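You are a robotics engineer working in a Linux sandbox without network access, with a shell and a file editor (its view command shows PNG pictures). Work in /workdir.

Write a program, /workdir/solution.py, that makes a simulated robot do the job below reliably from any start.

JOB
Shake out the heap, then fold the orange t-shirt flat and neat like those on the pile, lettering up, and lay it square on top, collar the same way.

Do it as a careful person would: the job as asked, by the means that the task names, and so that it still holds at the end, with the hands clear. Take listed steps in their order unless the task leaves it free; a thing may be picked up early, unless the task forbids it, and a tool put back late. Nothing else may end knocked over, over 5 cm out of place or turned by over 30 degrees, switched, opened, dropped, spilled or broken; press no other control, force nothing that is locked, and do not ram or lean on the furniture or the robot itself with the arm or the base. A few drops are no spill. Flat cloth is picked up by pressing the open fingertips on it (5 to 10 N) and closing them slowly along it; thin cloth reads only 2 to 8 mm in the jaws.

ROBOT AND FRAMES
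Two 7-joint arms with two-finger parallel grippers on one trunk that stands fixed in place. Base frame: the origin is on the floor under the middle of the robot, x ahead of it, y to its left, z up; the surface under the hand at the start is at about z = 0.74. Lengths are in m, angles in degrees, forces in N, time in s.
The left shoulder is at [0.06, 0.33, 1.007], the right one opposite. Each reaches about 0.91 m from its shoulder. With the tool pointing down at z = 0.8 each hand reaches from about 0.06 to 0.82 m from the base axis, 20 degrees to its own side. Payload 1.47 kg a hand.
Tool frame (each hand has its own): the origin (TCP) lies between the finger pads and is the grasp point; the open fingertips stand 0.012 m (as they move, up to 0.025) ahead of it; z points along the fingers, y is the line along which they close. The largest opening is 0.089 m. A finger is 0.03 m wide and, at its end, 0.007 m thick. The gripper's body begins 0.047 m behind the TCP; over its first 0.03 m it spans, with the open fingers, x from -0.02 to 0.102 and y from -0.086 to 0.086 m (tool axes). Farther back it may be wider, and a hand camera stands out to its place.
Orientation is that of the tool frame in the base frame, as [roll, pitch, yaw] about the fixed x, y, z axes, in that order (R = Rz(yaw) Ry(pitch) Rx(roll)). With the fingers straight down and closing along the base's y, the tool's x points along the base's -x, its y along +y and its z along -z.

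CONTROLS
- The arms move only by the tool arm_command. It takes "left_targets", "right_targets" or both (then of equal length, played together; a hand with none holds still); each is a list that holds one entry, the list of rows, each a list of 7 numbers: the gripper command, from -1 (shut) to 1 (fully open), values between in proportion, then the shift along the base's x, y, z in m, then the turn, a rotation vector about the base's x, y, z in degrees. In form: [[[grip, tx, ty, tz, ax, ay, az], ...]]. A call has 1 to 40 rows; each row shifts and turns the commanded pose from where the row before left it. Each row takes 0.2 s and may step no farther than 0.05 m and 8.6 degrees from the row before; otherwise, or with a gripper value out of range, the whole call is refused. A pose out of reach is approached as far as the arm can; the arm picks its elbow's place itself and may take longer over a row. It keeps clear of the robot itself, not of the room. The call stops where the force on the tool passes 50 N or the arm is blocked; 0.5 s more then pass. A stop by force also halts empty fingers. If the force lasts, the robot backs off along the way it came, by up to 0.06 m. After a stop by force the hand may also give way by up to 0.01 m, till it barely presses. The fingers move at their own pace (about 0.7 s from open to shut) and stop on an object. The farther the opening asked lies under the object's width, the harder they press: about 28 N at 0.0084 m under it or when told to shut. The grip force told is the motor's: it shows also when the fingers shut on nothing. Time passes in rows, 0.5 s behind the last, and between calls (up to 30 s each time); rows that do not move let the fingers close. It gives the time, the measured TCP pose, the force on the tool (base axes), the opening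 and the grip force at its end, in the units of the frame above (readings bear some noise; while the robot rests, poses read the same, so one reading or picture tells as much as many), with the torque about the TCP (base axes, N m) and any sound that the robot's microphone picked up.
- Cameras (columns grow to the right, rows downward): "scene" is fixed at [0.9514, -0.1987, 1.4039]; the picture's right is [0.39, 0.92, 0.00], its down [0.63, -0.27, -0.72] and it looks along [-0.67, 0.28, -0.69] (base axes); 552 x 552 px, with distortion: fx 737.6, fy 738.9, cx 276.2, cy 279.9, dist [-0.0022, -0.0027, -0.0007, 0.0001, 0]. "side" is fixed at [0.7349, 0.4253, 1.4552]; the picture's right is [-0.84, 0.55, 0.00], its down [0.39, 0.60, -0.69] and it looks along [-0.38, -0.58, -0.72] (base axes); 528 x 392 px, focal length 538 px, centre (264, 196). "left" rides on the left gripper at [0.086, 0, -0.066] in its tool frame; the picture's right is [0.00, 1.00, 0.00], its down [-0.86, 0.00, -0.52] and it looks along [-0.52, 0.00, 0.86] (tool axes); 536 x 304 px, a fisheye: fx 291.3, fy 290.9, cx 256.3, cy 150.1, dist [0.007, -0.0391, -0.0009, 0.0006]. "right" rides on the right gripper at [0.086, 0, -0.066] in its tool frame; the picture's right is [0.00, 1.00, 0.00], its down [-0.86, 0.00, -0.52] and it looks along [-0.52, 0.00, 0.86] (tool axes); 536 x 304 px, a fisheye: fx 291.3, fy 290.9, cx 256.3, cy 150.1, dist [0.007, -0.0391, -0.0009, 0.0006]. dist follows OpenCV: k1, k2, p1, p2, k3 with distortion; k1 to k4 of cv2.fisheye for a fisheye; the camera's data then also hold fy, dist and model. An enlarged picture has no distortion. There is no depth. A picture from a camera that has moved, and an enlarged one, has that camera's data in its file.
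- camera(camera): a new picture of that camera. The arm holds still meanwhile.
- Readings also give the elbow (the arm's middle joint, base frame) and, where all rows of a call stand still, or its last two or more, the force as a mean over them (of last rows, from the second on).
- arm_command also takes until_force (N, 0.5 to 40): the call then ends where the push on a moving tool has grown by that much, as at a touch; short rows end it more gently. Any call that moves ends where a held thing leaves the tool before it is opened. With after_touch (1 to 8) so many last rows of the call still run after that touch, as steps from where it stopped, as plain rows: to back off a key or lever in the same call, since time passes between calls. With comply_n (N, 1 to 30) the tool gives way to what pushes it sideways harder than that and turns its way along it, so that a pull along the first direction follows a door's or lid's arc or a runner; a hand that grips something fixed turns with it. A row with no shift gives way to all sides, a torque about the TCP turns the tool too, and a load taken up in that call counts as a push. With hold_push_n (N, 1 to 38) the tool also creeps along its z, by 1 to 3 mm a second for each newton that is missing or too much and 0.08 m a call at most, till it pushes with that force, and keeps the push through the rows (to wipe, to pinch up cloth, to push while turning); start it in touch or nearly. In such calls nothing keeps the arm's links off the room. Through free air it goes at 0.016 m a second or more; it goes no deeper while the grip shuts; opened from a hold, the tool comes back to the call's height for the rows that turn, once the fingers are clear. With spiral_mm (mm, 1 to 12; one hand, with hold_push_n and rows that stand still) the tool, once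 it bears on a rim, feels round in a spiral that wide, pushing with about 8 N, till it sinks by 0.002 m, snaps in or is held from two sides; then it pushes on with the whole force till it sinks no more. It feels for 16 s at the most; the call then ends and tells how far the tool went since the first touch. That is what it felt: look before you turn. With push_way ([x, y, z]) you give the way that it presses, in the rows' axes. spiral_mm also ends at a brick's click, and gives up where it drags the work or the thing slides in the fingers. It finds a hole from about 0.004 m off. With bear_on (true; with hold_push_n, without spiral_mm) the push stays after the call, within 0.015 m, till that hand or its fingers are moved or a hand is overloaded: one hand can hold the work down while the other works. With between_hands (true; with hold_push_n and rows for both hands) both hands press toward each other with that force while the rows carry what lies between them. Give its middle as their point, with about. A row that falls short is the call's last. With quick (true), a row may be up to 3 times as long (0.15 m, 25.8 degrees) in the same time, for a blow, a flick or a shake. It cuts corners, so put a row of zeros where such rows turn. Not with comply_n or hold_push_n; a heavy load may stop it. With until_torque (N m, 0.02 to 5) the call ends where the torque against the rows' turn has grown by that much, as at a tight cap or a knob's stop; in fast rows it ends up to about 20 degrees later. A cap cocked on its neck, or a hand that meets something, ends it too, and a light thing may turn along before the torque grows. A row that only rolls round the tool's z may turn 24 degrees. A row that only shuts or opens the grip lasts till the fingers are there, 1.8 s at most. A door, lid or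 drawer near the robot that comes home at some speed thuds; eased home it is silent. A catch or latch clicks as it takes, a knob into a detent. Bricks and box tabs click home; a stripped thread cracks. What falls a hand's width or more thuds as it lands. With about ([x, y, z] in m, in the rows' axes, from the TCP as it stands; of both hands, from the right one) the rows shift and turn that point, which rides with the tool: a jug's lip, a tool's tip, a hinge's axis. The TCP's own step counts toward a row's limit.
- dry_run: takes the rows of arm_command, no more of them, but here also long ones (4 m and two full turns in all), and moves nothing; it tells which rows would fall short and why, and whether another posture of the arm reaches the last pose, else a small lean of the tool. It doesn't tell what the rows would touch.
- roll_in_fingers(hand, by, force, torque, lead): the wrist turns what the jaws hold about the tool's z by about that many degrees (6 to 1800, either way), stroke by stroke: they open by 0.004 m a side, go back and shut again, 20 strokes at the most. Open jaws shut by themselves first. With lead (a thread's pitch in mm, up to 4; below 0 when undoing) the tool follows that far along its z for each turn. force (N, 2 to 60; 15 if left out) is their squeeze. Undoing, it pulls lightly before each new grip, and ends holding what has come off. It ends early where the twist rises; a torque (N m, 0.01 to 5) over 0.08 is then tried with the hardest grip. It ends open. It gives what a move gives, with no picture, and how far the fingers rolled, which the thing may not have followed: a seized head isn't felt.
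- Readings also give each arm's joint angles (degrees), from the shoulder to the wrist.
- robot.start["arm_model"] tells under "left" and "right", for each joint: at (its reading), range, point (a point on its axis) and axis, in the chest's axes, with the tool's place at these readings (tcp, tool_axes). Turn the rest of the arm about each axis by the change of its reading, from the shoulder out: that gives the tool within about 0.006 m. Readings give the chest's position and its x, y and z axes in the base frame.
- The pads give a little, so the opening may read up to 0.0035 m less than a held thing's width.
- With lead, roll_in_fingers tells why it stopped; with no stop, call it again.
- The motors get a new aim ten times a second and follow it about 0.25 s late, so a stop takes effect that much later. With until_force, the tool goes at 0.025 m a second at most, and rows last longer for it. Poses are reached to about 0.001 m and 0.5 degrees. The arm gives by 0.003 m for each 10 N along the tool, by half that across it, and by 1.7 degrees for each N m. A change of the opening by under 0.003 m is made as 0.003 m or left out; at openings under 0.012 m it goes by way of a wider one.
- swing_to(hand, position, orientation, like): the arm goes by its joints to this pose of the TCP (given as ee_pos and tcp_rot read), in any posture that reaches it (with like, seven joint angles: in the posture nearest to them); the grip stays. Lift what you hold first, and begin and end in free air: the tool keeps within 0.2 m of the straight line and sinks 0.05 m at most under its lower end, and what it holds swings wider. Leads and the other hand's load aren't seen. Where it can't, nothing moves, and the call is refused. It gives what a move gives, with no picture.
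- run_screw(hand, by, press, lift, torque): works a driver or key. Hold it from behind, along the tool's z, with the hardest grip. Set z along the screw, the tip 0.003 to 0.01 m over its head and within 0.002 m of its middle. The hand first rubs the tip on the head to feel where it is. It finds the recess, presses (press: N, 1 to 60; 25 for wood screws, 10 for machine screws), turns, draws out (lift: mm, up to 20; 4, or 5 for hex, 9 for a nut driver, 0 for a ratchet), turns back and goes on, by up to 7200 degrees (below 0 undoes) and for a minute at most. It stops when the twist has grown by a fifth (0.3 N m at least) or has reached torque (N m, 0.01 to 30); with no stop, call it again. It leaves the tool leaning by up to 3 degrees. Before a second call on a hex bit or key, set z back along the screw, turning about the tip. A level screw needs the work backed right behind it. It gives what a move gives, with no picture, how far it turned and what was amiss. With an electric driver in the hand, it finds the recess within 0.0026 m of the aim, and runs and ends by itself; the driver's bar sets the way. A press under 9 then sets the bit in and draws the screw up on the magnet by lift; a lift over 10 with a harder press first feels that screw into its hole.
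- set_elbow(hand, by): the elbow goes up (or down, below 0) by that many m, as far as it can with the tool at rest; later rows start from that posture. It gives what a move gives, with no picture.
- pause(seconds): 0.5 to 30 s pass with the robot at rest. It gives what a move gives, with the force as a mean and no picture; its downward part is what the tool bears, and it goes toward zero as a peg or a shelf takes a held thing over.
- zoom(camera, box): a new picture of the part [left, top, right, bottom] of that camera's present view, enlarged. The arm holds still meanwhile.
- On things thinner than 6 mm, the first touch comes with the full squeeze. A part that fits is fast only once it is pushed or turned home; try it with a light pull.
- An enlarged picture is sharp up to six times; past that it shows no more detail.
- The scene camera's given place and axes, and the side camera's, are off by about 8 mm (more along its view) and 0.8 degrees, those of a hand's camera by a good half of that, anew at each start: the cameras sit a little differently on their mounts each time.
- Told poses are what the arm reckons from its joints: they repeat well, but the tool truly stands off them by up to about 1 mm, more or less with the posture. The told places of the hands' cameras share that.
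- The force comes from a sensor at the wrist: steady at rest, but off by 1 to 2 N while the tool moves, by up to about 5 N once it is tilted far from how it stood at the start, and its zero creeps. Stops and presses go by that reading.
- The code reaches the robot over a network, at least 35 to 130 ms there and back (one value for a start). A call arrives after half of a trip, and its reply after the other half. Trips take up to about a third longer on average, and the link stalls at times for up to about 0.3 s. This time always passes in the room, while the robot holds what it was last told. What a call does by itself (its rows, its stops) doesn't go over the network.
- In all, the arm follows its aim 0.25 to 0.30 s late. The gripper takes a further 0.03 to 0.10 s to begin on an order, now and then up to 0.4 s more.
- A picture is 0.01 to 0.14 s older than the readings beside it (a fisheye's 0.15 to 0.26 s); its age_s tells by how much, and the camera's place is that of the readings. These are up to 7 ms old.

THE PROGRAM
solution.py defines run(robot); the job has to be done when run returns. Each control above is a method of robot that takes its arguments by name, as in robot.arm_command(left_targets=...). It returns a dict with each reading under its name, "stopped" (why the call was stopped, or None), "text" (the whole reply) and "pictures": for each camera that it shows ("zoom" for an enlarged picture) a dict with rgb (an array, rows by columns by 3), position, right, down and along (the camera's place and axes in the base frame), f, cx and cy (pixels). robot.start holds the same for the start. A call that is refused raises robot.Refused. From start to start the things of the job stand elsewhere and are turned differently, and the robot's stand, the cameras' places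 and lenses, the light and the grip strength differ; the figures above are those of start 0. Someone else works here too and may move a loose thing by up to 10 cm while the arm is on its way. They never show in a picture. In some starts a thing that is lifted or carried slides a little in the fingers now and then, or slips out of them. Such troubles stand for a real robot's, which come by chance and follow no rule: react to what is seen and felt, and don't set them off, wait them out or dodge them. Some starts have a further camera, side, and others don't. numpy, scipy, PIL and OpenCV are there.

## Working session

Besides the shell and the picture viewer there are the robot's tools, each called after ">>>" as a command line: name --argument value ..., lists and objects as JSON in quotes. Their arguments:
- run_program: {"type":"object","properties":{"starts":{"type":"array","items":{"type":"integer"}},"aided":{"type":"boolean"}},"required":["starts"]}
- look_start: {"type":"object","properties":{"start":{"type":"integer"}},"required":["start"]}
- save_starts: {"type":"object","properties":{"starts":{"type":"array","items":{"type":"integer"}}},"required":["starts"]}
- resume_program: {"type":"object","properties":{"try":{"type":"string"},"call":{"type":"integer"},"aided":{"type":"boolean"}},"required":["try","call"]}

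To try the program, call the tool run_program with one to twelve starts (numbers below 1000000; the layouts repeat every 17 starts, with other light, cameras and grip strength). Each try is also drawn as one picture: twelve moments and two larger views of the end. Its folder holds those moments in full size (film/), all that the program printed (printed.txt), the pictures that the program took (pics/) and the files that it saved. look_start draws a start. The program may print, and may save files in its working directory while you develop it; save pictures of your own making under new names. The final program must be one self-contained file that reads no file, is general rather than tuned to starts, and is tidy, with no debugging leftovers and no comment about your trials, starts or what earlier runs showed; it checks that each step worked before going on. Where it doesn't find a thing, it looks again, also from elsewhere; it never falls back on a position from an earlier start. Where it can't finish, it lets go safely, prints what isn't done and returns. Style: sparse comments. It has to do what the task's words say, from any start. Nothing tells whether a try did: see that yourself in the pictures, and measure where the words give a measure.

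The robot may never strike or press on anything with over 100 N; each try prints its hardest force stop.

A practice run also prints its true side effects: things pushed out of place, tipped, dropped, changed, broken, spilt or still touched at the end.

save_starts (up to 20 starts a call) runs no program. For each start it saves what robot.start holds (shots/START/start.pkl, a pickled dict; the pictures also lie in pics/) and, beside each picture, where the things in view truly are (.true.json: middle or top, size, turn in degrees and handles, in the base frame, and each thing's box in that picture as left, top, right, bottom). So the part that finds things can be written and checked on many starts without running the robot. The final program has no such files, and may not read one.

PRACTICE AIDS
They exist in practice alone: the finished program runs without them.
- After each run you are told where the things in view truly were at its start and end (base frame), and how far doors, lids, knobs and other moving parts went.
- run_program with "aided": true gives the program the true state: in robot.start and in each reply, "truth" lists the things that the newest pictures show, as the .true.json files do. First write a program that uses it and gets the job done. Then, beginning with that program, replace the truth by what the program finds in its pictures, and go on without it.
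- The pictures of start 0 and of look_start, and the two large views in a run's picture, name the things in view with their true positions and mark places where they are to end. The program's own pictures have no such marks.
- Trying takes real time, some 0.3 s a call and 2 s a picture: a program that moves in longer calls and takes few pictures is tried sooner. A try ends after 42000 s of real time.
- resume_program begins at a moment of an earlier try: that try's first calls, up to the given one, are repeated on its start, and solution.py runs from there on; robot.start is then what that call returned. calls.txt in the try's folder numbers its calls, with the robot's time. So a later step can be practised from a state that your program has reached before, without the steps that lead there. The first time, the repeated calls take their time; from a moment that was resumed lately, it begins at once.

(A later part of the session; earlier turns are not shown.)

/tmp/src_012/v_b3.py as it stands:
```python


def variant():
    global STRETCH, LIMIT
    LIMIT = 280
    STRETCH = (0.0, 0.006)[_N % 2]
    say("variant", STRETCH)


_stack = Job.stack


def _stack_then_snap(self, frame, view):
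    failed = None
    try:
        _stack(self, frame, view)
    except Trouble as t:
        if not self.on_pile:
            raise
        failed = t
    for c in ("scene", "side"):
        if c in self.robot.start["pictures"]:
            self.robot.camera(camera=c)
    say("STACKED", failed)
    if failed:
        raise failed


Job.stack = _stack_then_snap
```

```bash
cd /workdir; cat src/b_eyes.py
```

```text
ORIGIN, CELL, SHAPE = np.array([0.15, -0.45]), 0.002, (450, 600)
GRID = ORIGIN + CELL * np.stack(np.indices(SHAPE), -1)
PILE_TOP = TABLE + 0.04
FOLDED = np.array([0.215, 0.244])

# The flat shirt: u across from its middle, v up from its hem.
HEM, SLEEVE, SHOULDER, NECK = np.array([[0.175, 0], [0.268, 0.345], [0.148, 0.435], [0.055, 0.48]])
HALF = np.array([HEM, [0.172, 0.29], [0.2, 0.258], SLEEVE, SHOULDER, NECK, [0.03, 0.467]])
OUTLINE = np.vstack([HALF, HALF[::-1] * [-1, 1]])
LETTERING = np.array([0, 0.338])
WIDTH = 0.2
ENDS, STRIP = np.array([[0.03, 0.43], [0.205, 0.193]])


def project(pic, points):
    d = np.asarray(points, float) - pic["position"]
    x, y, z = d @ pic["right"], d @ pic["down"], d @ pic["along"]
    if pic.get("model") == "fisheye":
        r = np.hypot(x, y) + 1e-12
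        t = np.arctan2(r, z)
        scale, behind = t * np.polyval([*pic["dist"][::-1], 1], t * t) / r, t > 1.2
    else:
        scale, behind = 1 / np.maximum(z, 1e-3), z < 1e-3
    uv = np.stack([pic["f"] * x * scale + pic["cx"], pic.get("fy", pic["f"]) * y * scale + pic["cy"]], -1)
    return np.where(behind[..., None], -1e4, uv)


def lookup(pic, image, points):
    uv = project(pic, points).astype(np.float32)
    return cv2.remap(image, uv[..., 0], uv[..., 1], cv2.INTER_LINEAR)


def past_fingers(pic):
    """255 where a hand's camera sees past its own open fingers."""
    right, down, along = (np.asarray(pic[k]) for k in ("right", "down", "along"))
    axes = np.array([-0.856 * down - 0.517 * along, right, -0.517 * down + 0.856 * along])
    tcp = pic["position"] - np.array([0.086, 0, -0.066]) @ axes
    image = np.full(pic["rgb"].shape[:2], 255, np.uint8)
    for s in (1, -1):
        box = [[x, s * y, z] for x in (-0.019, 0.018) for z, outer in ((0.016, 0.055), (-0.025, 0.065)) for y in (0.04, outer)]
        cv2.fillConvexPoly(image, cv2.convexHull(project(pic, tcp + np.array(box) @ axes).astype(np.int32)), 0)
    return image


def from_above(pic, z):
    """The picture on the grid at height z, and where it shows anything."""
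    points = np.dstack([GRID, np.full(SHAPE, z)])
    both = lookup(pic, np.dstack([pic["rgb"], past_fingers(pic)]), points)
    return both[..., :3], both[..., 3] > 250


def orangeness(rgb):
    f = cv2.GaussianBlur(rgb.astype(np.float32), (0, 0), 0.7) + 6
    return np.log(f[..., 0] / f[..., 2])


def cloth_and_ink(rgb, seen):
    """Orange cloth with its holes filled, and the purple print on it."""
    orange = orangeness(rgb)
    table = np.percentile(orange[seen], 25)
    cloth = ndimage.binary_opening(ndimage.binary_fill_holes((orange > table + 0.48) & seen), iterations=2)
    inner = ndimage.binary_erosion(cloth, iterations=4)
    if not inner.any():
        return cloth, inner
    blue = rgb[..., 2]
    ink = inner & (orange < np.median(orange[inner]) - 0.28) & (blue < 0.75 * np.median(blue[seen & ~cloth]))
    return cloth, ink


def largest(mask):
    labels, n = ndimage.label(mask)
    return labels == 1 + np.argmax(np.bincount(labels.ravel())[1:]) if n else mask


def sample(image, points):
    cells = np.rint((np.asarray(points) - ORIGIN) / CELL).astype(int)
    within = np.clip(cells, 0, np.array(SHAPE) - 1)
    return image[within[..., 0], within[..., 1]] * (cells == within).all(-1)


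def painted(polygon):
    image = np.zeros(SHAPE, np.uint8)
    return cv2.fillPoly(image, [((polygon - ORIGIN) / CELL * 8)[:, ::-1].astype(np.int32)], 1, shift=3) > 0


def rectangle(width, length):
    return np.array([[1, -1], [1, 1], [-1, 1], [-1, -1]]) * [width / 2, length / 2]


def densely(polygon):
    return np.vstack([np.linspace(a, b, int(norm(b - a) / 0.004) + 1, endpoint=False) for a, b in zip(polygon, np.roll(polygon, -1, 0))])


class Frame:
    """A garment's place: v runs toward its collar, u to the right of that."""

    def __init__(self, origin, angle):
        self.origin, self.angle = np.asarray(origin, float), angle
        self.axes = np.array([heading(angle - 90), heading(angle)])

    def world(self, uv):
        return self.origin + np.asarray(uv) @ self.axes

    def local(self, xy):
        return (xy - self.origin) @ self.axes.T


def match(layers, angles):
    """The frame in which the polygons of (image, polygon) layers cover the most of their images, and how much in m²."""
    cell, size, best = 3 * CELL, 121, (-np.inf, None)
    images = [cv2.resize(image.astype(np.float32), None, fx=1 / 3, fy=1 / 3, interpolation=cv2.INTER_AREA) for image, _ in layers]
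    middle = (layers[0][1].max(0) + layers[0][1].min(0)) / 2
    for angle in angles:
        frame, score = Frame([0, 0], angle), 0
        for image, (_, polygon) in zip(images, layers):
            corners = (frame.world(polygon - middle) / cell + size // 2)[:, ::-1]
            kernel = cv2.fillPoly(np.zeros((size, size), np.float32), [(corners * 8).astype(np.int32)], 1, shift=3)
            score = score + cv2.filter2D(image, -1, kernel, borderType=cv2.BORDER_CONSTANT)
        if score.max() * cell ** 2 > best[0]:
            place = ORIGIN + CELL + cell * np.array(np.unravel_index(score.argmax(), score.shape))
            best = score.max() * cell ** 2, Frame(place - frame.world(middle), angle)
    return best[1], best[0]


def table_edge(rgb, seen, outward, span, reach):
    """The first long straight edge met going outward from the middle, as its distance at the middle of the span and its slope."""
    along, out = np.meshgrid(np.arange(*span, 0.008), np.arange(*reach, CELL), indexing="ij")
    shade, slopes = np.log(cv2.GaussianBlur(rgb, (0, 0), 1) + 8.0), np.arange(-0.14, 0.15, 0.01)
    contrast = []
    for slope in slopes:
        points = (out + slope * (along - along.mean()))[..., None] * outward + along[..., None] * abs(outward[::-1])
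        colours, shown = np.stack([sample(shade[..., c], points) for c in range(3)], -1), sample(seen, points)
        steps = np.ma.array(abs(colours[:, 4:] - colours[:, :-4]).sum(-1), mask=~(shown[:, 4:] & shown[:, :-4]))
        contrast.append(np.where(steps.count(0) > len(steps) / 4, np.ma.median(steps, 0).filled(0), 0))
    contrast = np.array(contrast)
    strong = np.flatnonzero(contrast.max(0) > 0.25)
    if not len(strong):
        return reach[1], 0.0
    near = contrast[:, strong[0]:strong[0] + 7]
    i, j = np.unravel_index(near.argmax(), near.shape)
    return out[0, strong[0] + j + 2], slopes[i]


class Table:
    """The table's near and right edges, and how far each cell lies inside them."""

    def __init__(self, pic):
        rgb, seen = from_above(pic, TABLE)
        near, a = table_edge(rgb, seen, np.array([-1, 0]), (-0.2, 0.2), (-0.38, -0.19))
        right, b = table_edge(rgb, seen, np.array([0, -1]), (0.36, 0.8), (0.16, 0.37))
        self.near, self.right = -near, -right
        self.inset = np.minimum(GRID[..., 0] + near + a * GRID[..., 1], GRID[..., 1] + right + b * (GRID[..., 0] - 0.58))


class Pile:
    """The top shirt of the pile, as a rectangle with its collar ahead; other marks cloth that isn't part of it."""

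    def __init__(self, pic, table, other):
        rgb, seen = from_above(pic, PILE_TOP - 0.008)
        seen &= table.inset > 0
        cloth, ink = cloth_and_ink(rgb, seen)
        cloth &= ~other
        signed = (2.0 * cloth - 1) * seen
        frame, score = match([(2 * signed, rectangle(0.205, 0.225)), (-signed, rectangle(0.235, 0.255))], range(-90, 90, 5))
        own = largest(cloth & painted(frame.world(rectangle(0.24, 0.26))))
        require(score > 0.04 and (ink & own).sum() > 30, "the pile isn't in view")
        (x, y), size, angle = cv2.minAreaRect(GRID[own].astype(np.float32))
        away = [x, y] - GRID[ink & own].mean(0)
        turns = max(range(4), key=lambda k: heading(angle + 90 * k) @ away)
        self.frame = Frame([x, y], wrap(angle + 90 * turns))
        self.width, self.length = size[1 - turns % 2], size[turns % 2]
        self.whole = seen[ndimage.binary_dilation(own, iterations=4)].all()
        self.corners = self.frame.world(rectangle(self.width + 0.016, self.length + 0.016))

    def hides(self, pic):
        """The cells of the table that lie under or behind the pile in this picture."""
        eye = np.asarray(pic["position"])
        behind = eye[:2] + (self.corners - eye[:2]) * (eye[2] - TABLE) / (eye[2] - PILE_TOP)
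        return painted(cv2.convexHull(np.vstack([self.corners, behind]).astype(np.float32))[:, 0])

    def stands(self, pic):
        rgb, seen = from_above(pic, PILE_TOP - 0.008)
        own = painted(self.frame.world(rectangle(0.18, 0.2))) & seen
        return cloth_and_ink(rgb, seen)[0][own].sum() >= 0.92 * own.sum()

    def faults(self, pic, table):
        """How far a shirt on the pile juts out, its collar is off the middle, its print off its place and turned, as shares of what may be."""
        rgb, seen = from_above(pic, PILE_TOP + 0.012)
        cloth, ink = cloth_and_ink(rgb, seen & (table.inset > -0.02))
        uv = self.frame.local(GRID[largest(cloth)])
        letters = self.frame.local(GRID[ink])
        letters = letters[(abs(letters) < [0.13, 0.075]).all(1)]
        require(len(letters) > 120, "the print doesn't show on the pile")
        jut = (np.percentile(abs(uv), 99.9, axis=0) - FOLDED / 2).max()
        middle = np.percentile(letters, [1.5, 98.5], axis=0).mean(0)
        turn = wrap(bearing(np.linalg.eigh(np.cov(letters.T))[1][:, 1]), 180)
        collar = middle + 0.13 * heading(turn + 90)
        return np.array([jut / 0.014, abs(collar[0]) / 0.018, abs(middle[1] + 0.022) / 0.019, abs(turn) / 6])


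class View:
    """The shirt on the table, seen from above."""

    def __init__(self, pic, table, pile, within=True):
        rgb, seen = from_above(pic, TABLE + 0.004)
        self.clear = seen & (table.inset > -0.035) & ~pile.hides(pic)
        self.seen = self.clear & (table.inset > 0.002)
        cloth, ink = cloth_and_ink(rgb, self.seen)
        self.overhanging = cloth_and_ink(rgb, self.clear)[0]
        self.cloth = largest(cloth & within)
        self.ink, self.points = ink & self.cloth, GRID[self.cloth]
        self.area = len(self.points) * CELL ** 2

    def inside(self, point, inset):
        """The place a little way inside the outline near a point, and the outward bearing there."""
        far = norm(self.points - point)
        outward = unit(point - self.points[far < max(0.045, far.min() + 0.02)].mean(0))
        return point - inset * outward, bearing(outward)

    def rim_near(self, point):
        rim = GRID[self.cloth & ~ndimage.binary_erosion(self.cloth | ~self.seen)]
        return rim[np.argmin(norm(rim - point))]

    def end(self, start, way, overhang=False):
        """Where the cloth ends along a ray from a point on it."""
        line = start + np.arange(0, 0.6, 0.001)[:, None] * unit(way)
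        return line[np.argmin(sample(self.overhanging if overhang else self.cloth, line))]

    def place(self, outline, angles=range(0, 360, 6)):
        """The frame in which an outline best fits the cloth, and the share of the two that coincides."""
        layers = [((2.0 * self.cloth - 1) * self.seen, outline), (3.0 * self.ink, rectangle(0.16, 0.09) + LETTERING)]
        frame = match(layers, angles)[0]
        frame = match(layers, frame.angle + np.arange(-3, 3.1, 1.5))[0]
        shape = painted(frame.world(outline)) & self.seen
        return frame, (shape & self.cloth).sum() / max((shape | self.cloth).sum(), 1)

    def lettering(self, frame):
        """The least and greatest u and v of the print in a frame, or None where it doesn't show."""
        uv = frame.local(GRID[self.ink])
        uv = uv[(abs(uv - LETTERING) < [0.115, 0.075]).all(1)]
        return np.percentile(uv, [1.5, 98.5], axis=0) if len(uv) > 120 else None

    def sleeve(self, frame, side):
        """How much of a sleeve's place is covered."""
        shape = painted(frame.world(HALF[1:5] * [side, 1])) & self.seen
        return self.cloth[shape].mean() if shape.any() else 0.0


class Flat:
    """The shirt lying across the table with its print up and its collar to the right, each side either open or folded under."""

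    def __init__(self, view):
        outlines = [np.clip(OUTLINE, [low, 0], [high, 1]) for low in (-1, -WIDTH / 2) for high in (1, WIDTH / 2)]
        fits = [view.place(outline, range(-105, -74, 6)) for outline in outlines]
        self.view, (self.frame, overlap) = view, max(fits, key=lambda fit: fit[1])
        self.letters = view.lettering(self.frame)
        require(overlap > 0.75 and self.letters is not None, "the shirt doesn't lie flat with its print up")
        self.open = {side: view.sleeve(self.frame, side) > 0.5 for side in (1, -1)}
        self.collar = self.find_collar()

    def edge(self, side):
        """One side's edge as a line u(v); an open side's ends below its sleeve."""
        v = np.arange(0.05, 0.22 if self.open[side] else 0.41, 0.01)
        u = np.array([self.frame.local(self.view.end(self.frame.world([0, k]), side * self.frame.axes[0]))[0] for k in v])
        line = np.poly1d(np.polyfit(v, u, 1))
        require(np.percentile(abs(u - line(v)), 90) < 0.011, "an edge isn't straight")
        return line

    def find_collar(self):
        """The u of the collar's middle, told by the notch in the top edge or else by the print."""
        u, up = np.arange(-0.14, 0.141, 0.004), self.frame.axes[1]
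        ends = np.array([self.view.end(self.frame.world([k, 0.36]), up, overhang=True) for k in u])
        v = self.frame.local(ends)[:, 1]
        shown = sample(self.view.clear, ends + 0.003 * up) & (v > 0.41)
        fits = [(0.004, self.letters[:, 0].mean())]
        for middle in fits[0][1] + np.arange(-0.035, 0.036, 0.001):
            use = shown & (abs(u - middle) < 0.092)
            if use.sum() > 20:
                gap = (v - np.interp(abs(u - middle), *HALF[:3:-1].T))[use]
                fits.append((np.std(gap - np.polyval(np.polyfit(u[use], gap, 1), u[use])), middle))
        return min(fits)[1]

    def first_fold(self, side):
        """The line to lift the shirt by for a side's fold, as u at the hem and the shoulder; a folded side keeps its fold."""
        edge = self.edge(side)(ENDS)
        return np.array([edge[0] - side * 0.074, self.collar + side * 0.093]) if self.open[side] else edge - side * 0.013

    def second_fold(self, side):
        """The same for an open side, going by the other side's fold, if that one is true."""
        require(self.open[side] and not self.open[-side], "the first fold didn't hold")
        hem, top = self.edge(-side)(ENDS)
        line = np.array([hem + side * 0.196, (self.collar + top) / 2 + side * 0.148])
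        true = abs(side * (self.collar - top) - 0.087) < 0.018 and abs(line[0] - self.first_fold(side)[0]) < 0.028
        require(true, "the first fold is out of place")
        return line

    def ends(self, fold):
        """Where a fold's line meets the hem and the shoulder."""
        a, b = self.frame.world(np.c_[fold, ENDS])
        ends = np.array([self.view.end((a + b) / 2, a - b), self.view.end((a + b) / 2, b - a)])
        require(abs(norm(ends[0] - ends[1]) - 0.456) < 0.035 and abs(fold[0] - fold[1]) < 0.05, "the shirt isn't smooth")
        return ends

    def middle(self):
        """The frame at the middle of the strip, if both sides are folded true."""
        require(not any(self.open.values()), "a sleeve sticks out")
        right, left = self.edge(1), self.edge(-1)
        require(abs((right + left)(0.43) / 2 - self.collar) < 0.015, "the collar isn't in the middle")
        require((abs((right - left)(ENDS) - STRIP) < 0.02).all(), "the strip's width is off")
        a, b = self.frame.world([[(right + left)(v) / 2, v] for v in (0, 0.48)])
        frame = Frame(a, bearing(b - a))
        u, v = frame.local(self.view.points).T
        require(abs(np.ptp(np.percentile(v, [0.5, 99.7])) - 0.465) < 0.028, "the strip's length is off")
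        require(np.percentile(abs(u), 99.8) < WIDTH / 2 + 0.022, "something sticks out")
        return Frame(frame.world([0, self.letters[:, 1].mean() - 0.107]), frame.angle)


def camera_offset(pic, tcp, axes):
    """How far a hand camera misplaces things below it, told by where it sees the other hand's open fingertips."""
    ahead, misses = unit(axes[:2, 2]), []
    across = np.array([-ahead[1], ahead[0]])
    a, b = np.meshgrid(np.arange(-0.03, 0.03, 0.0005), np.arange(-0.03, 0.03, 0.0005), indexing="ij")
    for side in (1, -1):
        tip = tcp + axes @ [-0.015, side * (OPEN / 2 + 0.0035), 0.012]
        shifts = a[..., None] * ahead + b[..., None] * across
        red = lookup(pic, pic["rgb"], tip + np.dstack([shifts, 0 * a]))[..., 0]
        dark = largest(red < (np.percentile(red, 3) + np.median(red[-20:])) / 2)
        end = dark & (a > a[dark].max(initial=-1) - 0.003)
        if not end.any() or a[end].max() > 0.025 or np.ptp(b[end]) > 0.02:
            return None
        misses.append(a[end].max() * ahead + b[end].mean() * across)
    return np.mean(misses, 0) if norm(misses[0] - misses[1]) < 0.008 else None


class Doubled:
    """The shirt as it lies doubled along a line between two far points of its outline, after being laid down by them."""

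    def __init__(self, view, middle):
        bins, self.middle, self.miss = np.arange(-0.21, 0.215, 0.01), middle, np.inf
        shown = self.profile(view.points[:, 1] - middle[1], middle[0] - view.points[:, 0], bins)
        ends = [HALF[2], SLEEVE, (SLEEVE + SHOULDER) / 2, SHOULDER, (SHOULDER + NECK) / 2, NECK]
        for held in [(HEM * [-1, 1], end) for end in ends] + [(SLEEVE * [-1, 1], SLEEVE)]:
            for turn in (90, -90):
                line = Frame((held[0] + held[1]) / 2, bearing(held[1] - held[0]) + turn)
                along, out = line.local(densely(OUTLINE)).T
                for shift in np.arange(-0.04, 0.041, 0.01):
                    gap = shown - self.profile(along + shift, abs(out), bins)
                    for slope in (-0.12, -0.06, 0, 0.06, 0.12):
                        lag = np.clip(np.median(gap - slope * bins), -0.07, 0.03)
                        miss = np.minimum(abs(gap - slope * bins - lag), 0.04).mean() + 0.03 * abs(shift) + 0.01 * abs(slope)
                        if miss < self.miss:
                            self.miss, self.held, self.line, self.fit = miss, held, line, (shift, slope, lag)
        self.smooth = self.fit[2] > -0.057

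    @staticmethod
    def profile(along, out, bins):
        near = abs(along[:, None] - bins) < 0.006
        return np.where(near, out[:, None], 0).max(0, initial=0)

    def flap(self, uv):
        return np.sign(self.line.local(uv)[1])

    def world(self, uv, flap=None):
        """Where a point of the shirt lies, or would lie if the given flap went on flat."""
        (along, out), (shift, slope, lag) = self.line.local(uv), self.fit
        out *= flap or self.flap(uv)
        return self.middle + [-out - lag - slope * (along + shift), along + shift - slope * out]

    def exposed(self, uv):
        along, out = self.line.local(densely(OUTLINE)).T
        own = self.line.local(uv)
        return abs(own[1]) > self.profile(along, -self.flap(uv) * out, own[0] + np.array([-0.015, 0, 0.015])).max() + 0.02
```

```bash
cd /workdir; cat src/c_job.py
```

```text
TIPS = 0.026
PINCH = 0.046
GRIP = 0.052
BOW = {"left": 33, "right": 51}
LAST_REDO, LAST_STEP = 660, 900
LOOK = pose([0.44, 0.0, 1.35], 0, (29, 0), OPEN)
PARK = pose([0.64, -0.30, 1.12], 0, width=OPEN)
MARK = pose([0.52, -0.15, 0.87], -90, (0, 40), OPEN)
HANG = {"left": np.array([0.66, 0.0]), "right": np.array([0.64, 0.06])}
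TRAIL = {"left": np.array([0.40, 0.22]), "right": np.array([0.50, -0.24])}
WATCH = {"left": pose([0.55, 0.24, 1.17], 118, 18 * heading(-62), OPEN), "right": pose([0.56, -0.16, 1.17], -122, 18 * heading(58), OPEN)}


def possible(check, *arguments):
    try:
        return check(*arguments)
    except Trouble:
        return None


def shaken(top, size=0.08):
    low = {h: s - [0, 0, size, 0, 0, 0, 0] for h, s in top.items()}
    return [top, low, low, top, top, low, low, top, top]


def bowed(leg, chain):
    """The leg with both hands leaning forward about the line of their fingertips, as far as the right one's reach needs."""
    tips = {h: leg[h][:3] + TIPS * rotation(leg[h])[:, 2] for h in HANDS}
    for angle in range(0, BOW["right"] + 1, 3):
        axes = {h: turned(min(angle, BOW[h]) * unit(tips["right"] - tips["left"])) @ rotation(leg[h]) for h in HANDS}
        poses = {h: pose_of(tips[h] - TIPS * axes[h][:, 2], axes[h], leg[h][5]) for h in HANDS}
        if norm((chain.leaned(poses["right"]) - poses["right"])[3:5]) < 2.5:
            break
    return {**leg, **poses}


class Hold:
    """Both hands on the cloth, placed by the middle between their fingertips and the bearing square to their line."""

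    def __init__(self, spots, yaws):
        line = spots["left"] - spots["right"]
        self.middle, self.span, self.ahead = spots["right"] + line / 2, norm(line), wrap(bearing(line) - 90)
        self.yaws, self.splay = {h: yaws[h] - self.ahead for h in HANDS}, dict.fromkeys(HANDS, 0)

    def leg(self, middle, height, ahead=0.0, lean=0.0, **more):
        for h in HANDS:
            outward = heading(ahead + 90 * SIDE[h])
            place = [*middle + outward * self.span / 2, TABLE + height + 0.00013 * self.splay[h]]
            s = pose(place, ahead + self.yaws[h], lean * heading(ahead) - self.splay[h] * outward)
            s[:3] -= TIPS * rotation(s)[:, 2]
            more[h] = s
        return more

    def carry(self, first, middle, height, ahead=0.0):
        """Lift to a first height, then go to a place, turning on the way."""
        shares = np.linspace(0, 1, int(abs(ahead - self.ahead) / 30) + 2)
        return [self.leg(self.middle + k * (middle - self.middle), first + k * (height - first), self.ahead + k * (ahead - self.ahead), step=0.09) for k in shares]

    def lay(self, end, way, depth, drag, ahead=0.0, base=0.0, tuck=0.0, rest=3):
        """Let cloth that hangs by depth touch down and trail behind the hands as they travel to the end."""
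        back, travel = -way * heading(ahead), depth + drag
        tuck = min(tuck, max(0, 230 * (end[0] - 0.41)))
        return [self.leg(end + back * far, base + height, ahead, -way * tuck * share, **more) for far, height, share, more in (
            (travel, depth + 0.025, 0.5, {"step": 0.09}), (travel, depth + 0.025, 0.5, {"rows": rest}), (travel - 0.025, depth - 0.005, 0.5, {}),
            (0.06, 0.037, 1, {"step": 0.065}), (0, 0.014, 1, {"step": 0.035}))]


class Job:
    def __init__(self, robot):
        self.robot, self.arms = robot, Arms(robot)
        self.offset, self.folds, self.tries, self.setbacks = np.zeros(2), 0, 0, 0
        self.done = self.on_pile = False
        self.pile = self.table = None

    def picture(self):
        pic = self.robot.zoom(camera="left", box=[106, 0, 406, 300])["pictures"]["zoom"]
        return {**pic, "position": np.asarray(pic["position"]) - [*self.offset, 0]}

    def begin(self):
        """Bring the right elbow away from the rack, check the camera, and find the table's edges and the pile."""
        arms = self.arms
        if arms.joints("right")[1] < 22:
            arms.move({"right": pose([0.58, -0.12, arms.pos("right")[2]], 160), "left": pose([0.45, 0.22, 1.15], -130)}, guard=False)
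            s = pose([0.58, -0.18, 1.1], 0)
            arms.swing("right", s, arms.chain["right"].solve(np.array([85.0, 50, -85, 85, 55, 85, 0]), s))
            arms.resync()
        for aside in ([0, 0], [0.14, -0.02], [-0.1, -0.02]):
            arms.move({"left": LOOK, "right": MARK + [*aside, 0, 0, 0, 0, 0]})
            offset = camera_offset(self.picture(), arms.pos("right"), arms.rot("right"))
            if offset is not None:
                self.offset = offset
                break
        arms.move({"right": PARK})
        self.table = Table(self.picture())
        self.find_pile()

    def look_at(self, y):
        if self.arms.pos("right")[1] > 0.15:
            self.arms.move({"right": PARK + [0, 0.25, 0, 0, 0, 0, 0]})
        self.arms.move({"left": LOOK + [0, y, 0, 0, 0, 0, 0], "right": PARK})
        for h in HANDS:
            self.arms.settle(h)
        return self.picture()

    def find_pile(self, shirt=np.zeros(SHAPE, bool)):
        for y in ([self.pile.frame.origin[1]] if self.pile else []) + [0.36, 0.55, 0.15]:
            pile = possible(Pile, self.look_at(y), self.table, shirt)
            if pile and not pile.whole:
                pile = possible(Pile, self.look_at(pile.frame.origin[1]), self.table, shirt)
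            if pile:
                break
        require(pile, "the pile wasn't found")
        self.pile = pile
        self.centre = self.table.right + min((pile.corners[:, 1].min() - self.table.right) / 2, 0.275)
        self.free = (self.table.inset > 0.02) & (ndimage.distance_transform_edt(~painted(pile.corners)) * CELL > 0.025)

    def survey(self, places=(0, 0.3, -0.12)):
        for y in places:
            pic = self.look_at(y)
            if not self.pile.stands(self.robot.camera(camera="left")["pictures"]["left"]):
                self.find_pile()
            view = View(pic, self.table, self.pile)
            if view.area > 0.008:
                break
        return view

    def tip(self, view, way):
        """The outermost place in a direction where the cloth can be pinched, and its outward bearing."""
        points = GRID[view.cloth & self.free]
        require(len(points) > 50, "no cloth in view")
        return view.inside(points[np.argmax(points @ way)], 0.02)

    def stance(self, h, spot, yaw, lift, opening, tilt=0.0):
        """The pose with both fingertips at a height over a spot; it tilts about their line as far as the reach needs."""
        out = spot - self.arms.chain[h].shoulder[:2]
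        way = heading(yaw) * np.sign(heading(yaw) @ out or 1)
        tilt = np.radians(min(np.arange(tilt, 46), key=lambda t: max(norm(out - 0.27 * np.sin(np.radians(t)) * way), 0.69)))
        ahead = 0.0265 - 1.6 * opening ** 2
        place = spot - way * (ahead * np.sin(tilt) - 0.012 * np.cos(tilt) * min(1, tilt / 0.2))
        return pose([*place, TABLE + ahead * np.cos(tilt) + 0.012 * np.sin(tilt) + lift], yaw, np.degrees(tilt) * way, opening)

    def within_reach(self, h, spot, yaw):
        """A yaw near the wanted one from which the hand can tilt toward a far spot."""
        out = spot - self.arms.chain[h].shoulder[:2]
        off = wrap(yaw - bearing(out), 180)
        return yaw - off + np.clip(off, -40, 40) if norm(out) > 0.69 else yaw

    def pinch(self, spots, yaws, then=(), tilts=None, aside=None, opening=PINCH, height=0.005, press=7, closing=4):
        """Press the open fingertips on the cloth and close them along it."""
        arms = self.arms
        above, down = ({h: self.stance(h, spots[h], yaws[h], height + lift, opening, tilts[h] if tilts else 0.0) for h in spots} for lift in (0.085, 0))
        legs = [{**above, **(aside or {})}, {**down, "step": 0.045}]
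        arms.mind_elbows([*legs, *then], shortcut=True)
        arms.move(*legs, guard=False)
        arms.move({**{h: arms.here(h) for h in spots}, "rows": 2}, {**{h: arms.here(h, width=SHUT) for h in spots}, "rows": closing, "ramp": True}, hold_push_n=press)
        if any(arms.width(h) > 0.018 for h in spots):
            arms.move({h: arms.here(h, width=SHUT) for h in spots}, hold_push_n=press)
        arms.holding |= {h for h in spots if arms.width(h) > 0.0015}
        require(arms.holding >= set(spots), "a pinch missed the cloth")

    def hold_for(self, points):
        """The left hand at the hem and the right at the shoulder, closing across their line with their cameras outward."""
        spots, ahead = dict(zip(HANDS, points)), wrap(bearing(points[0] - points[1]) - 90)
        yaws = {h: self.within_reach(h, spots[h], np.clip(ahead + 90 * SIDE[h], -125, 125)) for h in HANDS}
        return spots, yaws, Hold(spots, yaws)

    def let_go(self, onward=np.zeros(2), hands=HANDS):
        """Open and leave onward, so that the pinched ridge falls flat in that direction."""
        arms = self.arms
        arms.holding -= set(hands)
        arms.move(*[{**{h: arms.here(h, [*far * onward, up], width) for h in hands}, "rows": 2}
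                    for far, up, width in ((0, 0, 0.028), (0.035, 0.022, 0.032), (0.04, 0.11, 0.05))], guard=False)

    def hang_length(self, h):
        """How far the shirt hangs below a hand, as the other hand's camera sees it."""
        pic, top = self.robot.camera(camera=OTHER[h])["pictures"][OTHER[h]], self.arms.pos(h)
        across = heading(bearing(top[:2] - pic["position"][:2]) + 90)
        depth, aside = np.meshgrid(np.arange(0, 0.64, CELL), np.arange(-0.16, 0.16, CELL), indexing="ij")
        cloth = orangeness(lookup(pic, pic["rgb"], top + np.dstack([aside[..., None] * across, -depth]))) > 0.65
        return float(np.clip(depth[largest(ndimage.binary_opening(cloth, iterations=2))].max(initial=0), 0.3, 0.6))

    def take_lowest(self, h):
        """Shake the shirt by one hand, trail its lowest point on the table, and pinch that with the other."""
        arms, other = self.arms, OTHER[h]

        def held(place, height, **more):
            return {h: pose([*place, TABLE + height], 90 * SIDE[h]), **more}

        hang = held(HANG[h], 0.64)
        arms.move({h: arms.here(h, [0, 0, 0.12])}, {**hang, other: WATCH[other], "step": 0.1}, *shaken(hang), {**hang, "rows": 2})
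        length, way = self.hang_length(h), unit(HANG[h] - TRAIL[h])
        height = np.clip(length - 0.29, 0.11, 0.29)
        arms.move(held(HANG[h], length, step=0.1), held(HANG[h] - 0.13 * way, length - 0.08, step=0.08), held(TRAIL[h], height, step=0.08))
        pic = self.robot.camera(camera=other)["pictures"][other]
        spot, outward = self.tip(View(pic, self.table, self.pile, (GRID - TRAIL[h]) @ way > 0.08), way)
        away = TRAIL[h] - way * np.clip(0.24 - norm(spot - TRAIL[h]), 0, 0.05)
        require(norm(spot - away) > 0.19, "the shirt's lowest point lies under the hand")
        yaw = bearing(way) + np.clip(wrap(outward - bearing(way)), -40, 40)
        self.pinch({other: spot}, {other: self.within_reach(other, spot, yaw)}, aside=held(away, max(0.1, height - norm(away - TRAIL[h]))), height=0.007)
        return length

    def pick_up(self, view, way=None, h=None):
        """Pinch the shirt by its tip in a direction, else by its outermost one, or by its middle if it lies on the pile."""
        points, height = GRID[view.cloth & self.free], 0.012
        if len(points) > 600:
            middle = view.points.mean(0)
            way = way or bearing(points[np.argmax(norm(points - middle))] - middle) + 100 * self.setbacks
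            spot, yaw = self.tip(view, heading(way))
        else:
            require(self.on_pile, "the shirt isn't in view")
            spot, yaw, height = self.pile.frame.world([0.06, 0.06]), 90, PILE_TOP - TABLE + 0.018
        h = h or ("right" if spot[1] < 0.12 else "left")
        aside = {OTHER[h]: WATCH["left"] if h == "right" else PARK}
        self.pinch({h: spot}, {h: self.within_reach(h, spot, wrap(yaw, 180))}, aside=aside, opening=0.056, height=height)

    def untangle(self):
        """Pass the shirt from hand to hand by its lowest point until the two hold it stretched from corner to corner."""
        arms, place = self.arms, np.array([0.6, 0.0])
        h = min(arms.holding)
        for turn in range(6):
            length = self.take_lowest(h)
            if length > (0.54 if turn < 3 else 0.5):
                hold = Hold({g: arms.pos(g)[:2] for g in HANDS}, {g: arms.at[g][5] for g in HANDS})
                hold.yaws, hold.span = {g: 90 * SIDE[g] for g in HANDS}, length - 0.18
                arms.move({g: arms.here(g, [0, 0, 0.08]) for g in HANDS}, hold.leg(place, 0.45, step=0.09))
                hold.span = 0.62
                arms.move(hold.leg(place, 0.45), until_force=3.0)
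                hold.span = norm(arms.pos("left") - arms.pos("right")) - 0.012
                if hold.span > 0.49:
                    return hold
                hold.span -= 0.1
                arms.move(hold.leg(place, 0.45))
            arms.holding.discard(h)
            arms.move({h: arms.here(h, width=OPEN), "rows": 2}, {h: arms.here(h, [0, 0.03 * SIDE[h], 0.06])}, guard=False)
            h = OTHER[h]
        raise Trouble("the shirt stays tangled")

    def lay_doubled(self, hold):
        """Lay the stretched shirt down, doubled as it hangs, and spread it by one side.

        If that can't be done with the hem in the left hand, take it up again: by a hem corner with the left, or a sleeve with the right.
        """
        end = np.array([0.74, max(self.centre, self.table.right + hold.span / 2)])
        legs = shaken(hold.leg(np.array([0.55, end[1]]), 0.45)) + hold.lay(end, 1, 0.33, 0.08)[:-1]
        hold.span -= 0.06
        self.arms.move(*legs, hold.leg(end, 0.05, step=0.04))
        self.let_go()
        view = self.survey()
        doubled = Doubled(view, end)

        def find(uv):
            place = doubled.world(uv)
            if min(norm(uv - p) for p in doubled.held) < 0.06:
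                near = GRID[view.cloth & self.free & (abs(GRID[..., 0] - end[0]) < 0.045)]
                return view.inside(near[np.argmax(near[:, 1] * np.sign(place[1] - end[1]))], 0.02)[0] if len(near) else None
            if doubled.exposed(uv):
                return view.inside(view.rim_near(place), 0.022)[0]

        if doubled.miss > 0.015:
            return self.pick_up(view, 180, "left")
        for side in (-1, 1):
            corners = HEM * [side, 1], SHOULDER * [side, 1]
            points, flap = [find(uv) for uv in corners], doubled.flap(corners[side < 0])
            if doubled.smooth and self.handy(points):
                printed = (norm(GRID[view.ink] - doubled.world(LETTERING)) < 0.08).sum() > 60
                return self.spread(points, doubled.world(np.array([0, 0.3]), flap), printed == (doubled.flap(LETTERING) == flap))
        h, corner = ("left", HEM) if doubled.exposed(HEM) else ("right", SLEEVE * [-1, 1])
        self.pick_up(view, bearing(doubled.world(corner) - end), h)

    def handy(self, points):
        """Whether the left hand can take the first of two points and the right the second."""
        return all(p is not None and sample(self.free, p) for p in points) and abs(bearing(points[0] - points[1]) - 90) < 70

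    def spread(self, points, body, face_up):
        """Hang the shirt by the hem and shoulder of one side, shake it, and lay it flat across the table with its print up."""
        spots, yaws, hold = self.hold_for(points)
        beyond = (body - hold.middle) @ heading(hold.ahead) > 0
        way = -1 if beyond == face_up else 1
        place, end = (np.array([x, self.centre + 0.01]) for x in (0.55, 0.71 if way > 0 else 0.38))
        lift = hold.leg(hold.middle, 0.08, hold.ahead)
        hold.span = 0.385
        rise = [lift, *hold.carry(0.2, place, 0.48)[1:]]
        self.pinch(spots, yaws, rise + hold.lay(end, way, 0.41, 0.08, tuck=14))
        self.arms.move(*rise)
        hold.span = 0.46
        self.arms.move(hold.leg(place, 0.48), until_force=2.5)
        hold.span = norm(self.arms.pos("left") - self.arms.pos("right")) - 0.015
        self.arms.move(*shaken(hold.leg(place, 0.5)), *hold.lay(end, way, 0.41, 0.08, tuck=14))
        self.let_go(way * heading(0))

    def clear_side(self, view):
        """For a shirt that lies roughly open, what it takes to spread it again by its clearer side."""
        frame, overlap = view.place(OUTLINE)
        options = []
        for side in (1, -1):
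            corners = frame.world([HEM * [side, 1], SHOULDER * [side, 1]])
            near = view.points[norm(view.points - corners[0]) < 0.08]
            if len(near):
                found = [near[np.argmax(near @ unit(corners[0] - frame.world([side * 0.1, 0.075])))], view.rim_near(corners[1])]
                points = [view.inside(found[0], 0.028)[0], view.inside(found[1], 0.02)[0]]
                if self.handy(points):
                    options.append((norm(found - corners).sum() + 0.06 * (1 - view.sleeve(frame, side)), points))
        miss, points = min(options, key=lambda option: option[0], default=(1, None))
        require(overlap > 0.7 and miss < 0.11, "neither side is clear")
        return points, frame.world([0, 0.24]), view.lettering(frame) is not None

    def fold_grips(self, flat, side, second):
        """The places to pinch at the hem and shoulder for a side's fold, and how far their middle is from the shirt's."""
        ends = flat.ends(flat.second_fold(side) if second else flat.first_fold(side))
        up, insets = unit(ends[1] - ends[0]), np.arange(0.024, 0.06, 0.004)[:, None]
        lines = [line[sample(self.free, line)] for line in (ends[0] + insets * up, ends[1] - insets * up)]
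        require(all(map(len, lines)), "the shirt lies over an edge")
        points = [line[0] for line in lines]
        return points, (points[0] + points[1] - ends[0] - ends[1]) / 2

    def fold_side(self, points, aside, way, second):
        """Lift the shirt along a fold line and lay it down again so that the side and sleeve end up beneath.

        For the first fold the whole shirt hangs, which also opens its other side; for the second it stays on the table.
        """
        spots, yaws, hold = self.hold_for(points)
        ahead = hold.ahead * second
        legs = [hold.leg(hold.middle - way * 0.015 * heading(hold.ahead), 0.04, hold.ahead)]
        if second:
            legs += hold.lay(hold.middle, way, 0.16, 0.015, ahead, tuck=22)
        else:
            legs += hold.lay(np.array([0.545 + 0.105 * way, self.centre + aside[1]]), way, 0.365, 0.06, tuck=22)
        self.pinch(spots, yaws, legs)
        self.arms.move(*legs)
        self.let_go(way * heading(ahead))
        self.folds = 1 + second

    def stack(self, frame, view):
        """Lift the strip by its middle, so that it hangs folded in half, and lay it on the pile.

        The hands pinch through all layers and then turn their fingers toward each other, which keeps the sides from swinging open.
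        """
        self.find_pile(ndimage.binary_dilation(view.cloth, iterations=3))
        pile, chain = self.pile.frame, self.arms.chain["right"]
        spots, yaws = {h: frame.world([-SIDE[h] * GRIP, 0]) for h in HANDS}, dict.fromkeys(HANDS, frame.angle + 90)
        hold = Hold(spots, yaws)
        hold.span, hold.splay = hold.span + 0.004, {"left": 14, "right": 54}
        spots["right"] = spots["right"] + 0.01 * frame.axes[0]
        drag = np.clip(0.875 - norm(pile.world([GRIP, 0.12]) - chain.shoulder[:2]), -0.006, 0.035)
        for opening in (0.065, 0.088):
            ridge = opening / 2 - 0.007
            legs = hold.carry(0.26, pile.world([0.03, 0.06]), 0.29, pile.angle)
            legs += hold.lay(pile.world([0, ridge - 0.116]), -1, 0.24 - ridge, drag, pile.angle, PILE_TOP - TABLE + 0.008, rest=6)
            legs = [bowed(leg, chain) for leg in legs]
            if self.arms.holding:
                self.let_go()
            self.pinch(spots, yaws, tilts={"left": 0, "right": 30}, opening=opening, height=0.007, press=10, closing=8)
            if min(map(self.arms.width, HANDS)) > 0.0055:
                break
        self.on_pile = True
        self.arms.move(*legs)
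        self.let_go(-1.4 * pile.axes[1])
        worst = self.pile.faults(self.look_at(pile.origin[1]), self.table).max()
        require(worst < (1 if self.arms.last["clock"] < 450 else 1.25), "the shirt doesn't lie neat and square on the pile")
        require(self.survey([0]).area < 0.004, "there is still cloth beside the pile")

    def fold_on(self, view, folds):
        """Make the next fold, if the shirt lies fit for one."""
        flat = possible(Flat, view) if view.area > 0.085 else None
        if not flat:
            return False
        frame = possible(flat.middle) if folds == 2 else None
        if frame:
            self.stack(frame, view)
            self.done = True
            return True
        for second in [True] * (folds == 1) + [False] * (self.tries < 5):
            for side in sorted((1, -1), key=lambda side: not flat.open[side]):
                grips = possible(self.fold_grips, flat, side, second) if flat.open[side] or folds == 2 else None
                if grips:
                    self.fold_side(*grips, np.sign(side * flat.frame.axes[0, 0]), second)
                    return True
        return False

    def advance(self):
        """Take the next step that the shirt's state calls for."""
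        folds, self.folds = self.folds, 0
        if not self.pile:
            return self.begin()
        if not self.arms.holding:
            view = self.survey()
            self.tries += 1
            if self.fold_on(view, folds):
                return
            clear = possible(self.clear_side, view) if view.area > 0.1 and self.tries < 4 else None
            if clear:
                return self.spread(*clear)
            self.pick_up(view)
        self.tries = 0
        hold = self.untangle()
        self.on_pile = False
        self.lay_doubled(hold)

    def recover(self):
        """After trouble, keep at most one hand on the cloth, and only if the shirt is off the table already."""
        arms = self.arms
        arms.last = self.robot.pause(seconds=0.8)
        arms.resync()
        self.setbacks += 1
        keep = [h for h in HANDS if h in arms.holding and arms.width(h) > 0.0015 and arms.pos(h)[2] > TABLE + 0.12][:self.setbacks % 3 > 0]
        if arms.holding or any(arms.pos(h)[2] < TABLE + 0.12 for h in HANDS):
            self.let_go(hands=[h for h in HANDS if h not in keep])

    def put_down(self):
        """Lower whatever is still held to the table and let go."""
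        arms = self.arms
        arms.last = self.robot.pause(seconds=0.8)
        arms.resync()
        if arms.holding:
            possible(arms.move, {h: pose([*arms.pos(h)[:2], TABLE + 0.09], arms.at[h][5]) for h in arms.holding})
        self.let_go()


def run(robot):
    job, complaint = Job(robot), None
    while not job.done and job.setbacks < 30 and job.arms.last["clock"] < (LAST_REDO if job.on_pile else LAST_STEP):
        try:
            if complaint:
                job.recover()
            complaint = None
            job.advance()
        except (Trouble, robot.Refused) as trouble:
            complaint = str(trouble)
    if job.done:
        print("The shirt lies folded on the pile.")
        return
    with contextlib.suppress(Trouble, robot.Refused):
        job.put_down()
    print(f"Not done: the shirt is not neatly folded on the pile ({complaint or 'time is up'}).")
```

```bash
cd /workdir; cat src/z_dev.py; echo ------; cat src/v_b3.py; echo -----; cat src/v_ghost.py; ls runs | tail -12
```

```text
import os, pickle, time, traceback, functools
_N = int(os.getcwd().split("start")[-1]) if "_start" in os.getcwd() else int(os.environ.get("N", 0))
_LOG = open("log.txt", "w") if "_start" in os.getcwd() else __import__("sys").stdout
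_CALLS, _DUMP = [], []
LIMIT = 235


class Enough(BaseException):
    pass


def say(*a):
    print(*a, file=_LOG, flush=True)


def short(v):
    if isinstance(v, np.ndarray):
        return np.round(v, 3).tolist() if v.size < 9 else "array"
    if isinstance(v, (float, np.floating)):
        return round(float(v), 3)
        return {k: short(x) for k, x in v.items()} if "rgb" not in v else "pic"
    if isinstance(v, (list, tuple)):
        return [short(x) for x in v] if len(v) < 5 else "list"
    if isinstance(v, Frame):
        return "Frame", short(v.origin), short(float(v.angle))
    if isinstance(v, Hold):
        return "Hold", short(v.span)
    if isinstance(v, View):
        return "View", short(v.area), int(v.ink.sum())
    if isinstance(v, np.poly1d):
        return short(v.coeffs)
    return v


class Spy:
    def __init__(self, robot):
        self.r, self.start, self.Refused, self.clock, self.job = robot, robot.start, robot.Refused, 0, None
        self.first = robot.start.get("clock", 0)

    def __getattr__(self, name):
        def call(**k):
            if self.clock - self.first > LIMIT:
                raise Enough
            r = getattr(self.r, name)(**k)
            self.clock = r.get("clock", self.clock)
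            _CALLS.append((name, k, {a: b for a, b in r.items() if a != "pictures"}))
            n = len(next((v[0] for a, v in k.items() if a.endswith("targets")), []))
            head = "[%d t=%.1f] %s" % (len(_CALLS), self.clock, name)
            if name in ("camera", "zoom"):
                t = [u for u in r.get("truth", []) if u["name"] == "orange t-shirt"]
                say(head, k.get("camera"), [(u.get("own_corners"), u.get("neck"), u.get("lies_open")) for u in t])
                _DUMP.append((len(_CALLS), name, k, r["pictures"], r.get("truth")))
            else:
                say(head, n, {a: b for a, b in k.items() if not a.endswith("targets") and a not in ("position", "orientation", "like", "quick")}, "STOP " + r["stopped"][:130] if r.get("stopped") else "")
                if "left_ee_pos" in r:
                    for h in HANDS:
                        say("    %s p=%s w=%.4f f=%s q=%s" % (h[0], short(np.array(r[h + "_ee_pos"])), r[h + "_width"], r[h + "_wrist_force"], [round(v) for v in r[h + "_joint angles"]]),
                            ("room %.3f" % self.job.arms.chain[h].margins(np.array(r[h + "_joint angles"])).min()) + (" gap %.3f" % self.job.arms.gap({g: [np.array(r[g + "_joint angles"])] for g in HANDS}) if h == "right" else "") if self.job else "")
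                for line in r["text"].splitlines():
                    if not line.startswith(("left_", "right_", "clock", "chest", "left joints", "right joints", "hardest", "stops so", "stopped")):
                        say("    !", line[:260])
            return r
        return call


def traced(cls, *names):
    for name in names:
        def wrap_(f, name=name):
            @functools.wraps(f)
            def g(self, *a, **k):
                if cls is Job:
                    say(">", name, *[short(x) for x in a[:2 if name == "pinch" else 3]])
                try:
                    out = f(self, *a, **k)
                except Trouble as t:
                    if not getattr(t, "told", 0):
                        say("TROUBLE in", name, ":", t)
                    t.told = 1
                    raise
                if name == "__init__":
                    say("  =", cls.__name__, {a: short(b) for a, b in vars(self).items() if not isinstance(b, np.ndarray) or b.size < 9})
                elif out is not None:
                    say("  =", name, short(out))
                return out
            return g
        setattr(cls, name, wrap_(getattr(cls, name)))


traced(Job, *[n for n in "begin find_pile pinch take_lowest pick_up untangle lay_doubled spread clear_side fold_grips fold_side stack recover".split() if hasattr(Job, n)])
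traced(View, "lettering")
traced(Flat, "__init__", "edge", "first_fold", "second_fold", "ends", "middle")
traced(Pile, "faults")
for _c in (Table, Pile, Doubled):
    traced(_c, "__init__")
_offset, _run, _init = camera_offset, run, Job.__init__


def camera_offset(*a):
    out = _offset(*a)
    say("  = offset", None if out is None else np.round(out, 4))
    return out


def _job_init(self, robot):
    _init(self, robot)
    robot.job = self


Job.__init__ = _job_init


def variant():
    pass


def run(robot):
    variant()
    spy = Spy(robot)
    try:
        _run(spy)
    except Enough:
        say("TIME UP")
    except Exception:
        say(traceback.format_exc())
        print("CRASH")
    if "_start" in os.getcwd():
        pickle.dump((_CALLS, _DUMP, {k: v for k, v in robot.start.items() if k != "pictures"}), open("dump.pkl", "wb"))
------


def variant():
    global LIMIT
    LIMIT = 300


_stack = Job.stack


def _stack_then_snap(self, frame, view):
    failed = None
    try:
        _stack(self, frame, view)
    except Trouble as t:
        if not self.on_pile:
            raise
        failed = t
    for c in ("scene", "side"):
        if c in self.robot.start["pictures"]:
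            self.robot.camera(camera=c)
    say("STACKED", failed)
    if failed:
        raise failed


Job.stack = _stack_then_snap
-----


def ghost(robot):
    job = Job(robot)
    job.begin()
    pic = None
    stands = Pile.stands

    def told(self, pic):
        rgb, seen = from_above(pic, PILE_TOP - 0.008)
        own = painted(self.frame.world(rectangle(0.18, 0.2)))
        say("  = stands", stands(self, pic), (own & seen).sum() / own.sum(), cloth_and_ink(rgb, seen)[0][own & seen].mean())
        return stands(self, pic)
    Pile.stands = told
    job.survey()
    stance = Job.stance
    Job.stance = lambda *a: stance(*a) + [0, 0, 0.14, 0, 0, 0, 0]
    Arms.width = lambda self, h: 0.007
    move = Arms.move

    def m(self, *legs, **o):
        if "hold_push_n" in o:
            move(self, legs[1], guard=False)
        elif len(legs) > 6:
            move(self, *legs[:-3], **o)
            self.robot.camera(camera="scene")
            move(self, *legs[-3:], **o)
        else:
            move(self, *legs, **o)
    Arms.move = m

    def stop(onward):
        robot.camera(camera="scene")
        raise Enough
    job.let_go = stop
    job.stack(Frame([0.545, job.centre], -90 + 3), type("V", (), {"cloth": np.zeros(SHAPE, bool)}))


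_run = ghost
015_start40
015_start42
015_start44
015_start46
015_start49
015_start50
015_start52
016_start42
017_start42
018_start42
019_start42
020_start42
```

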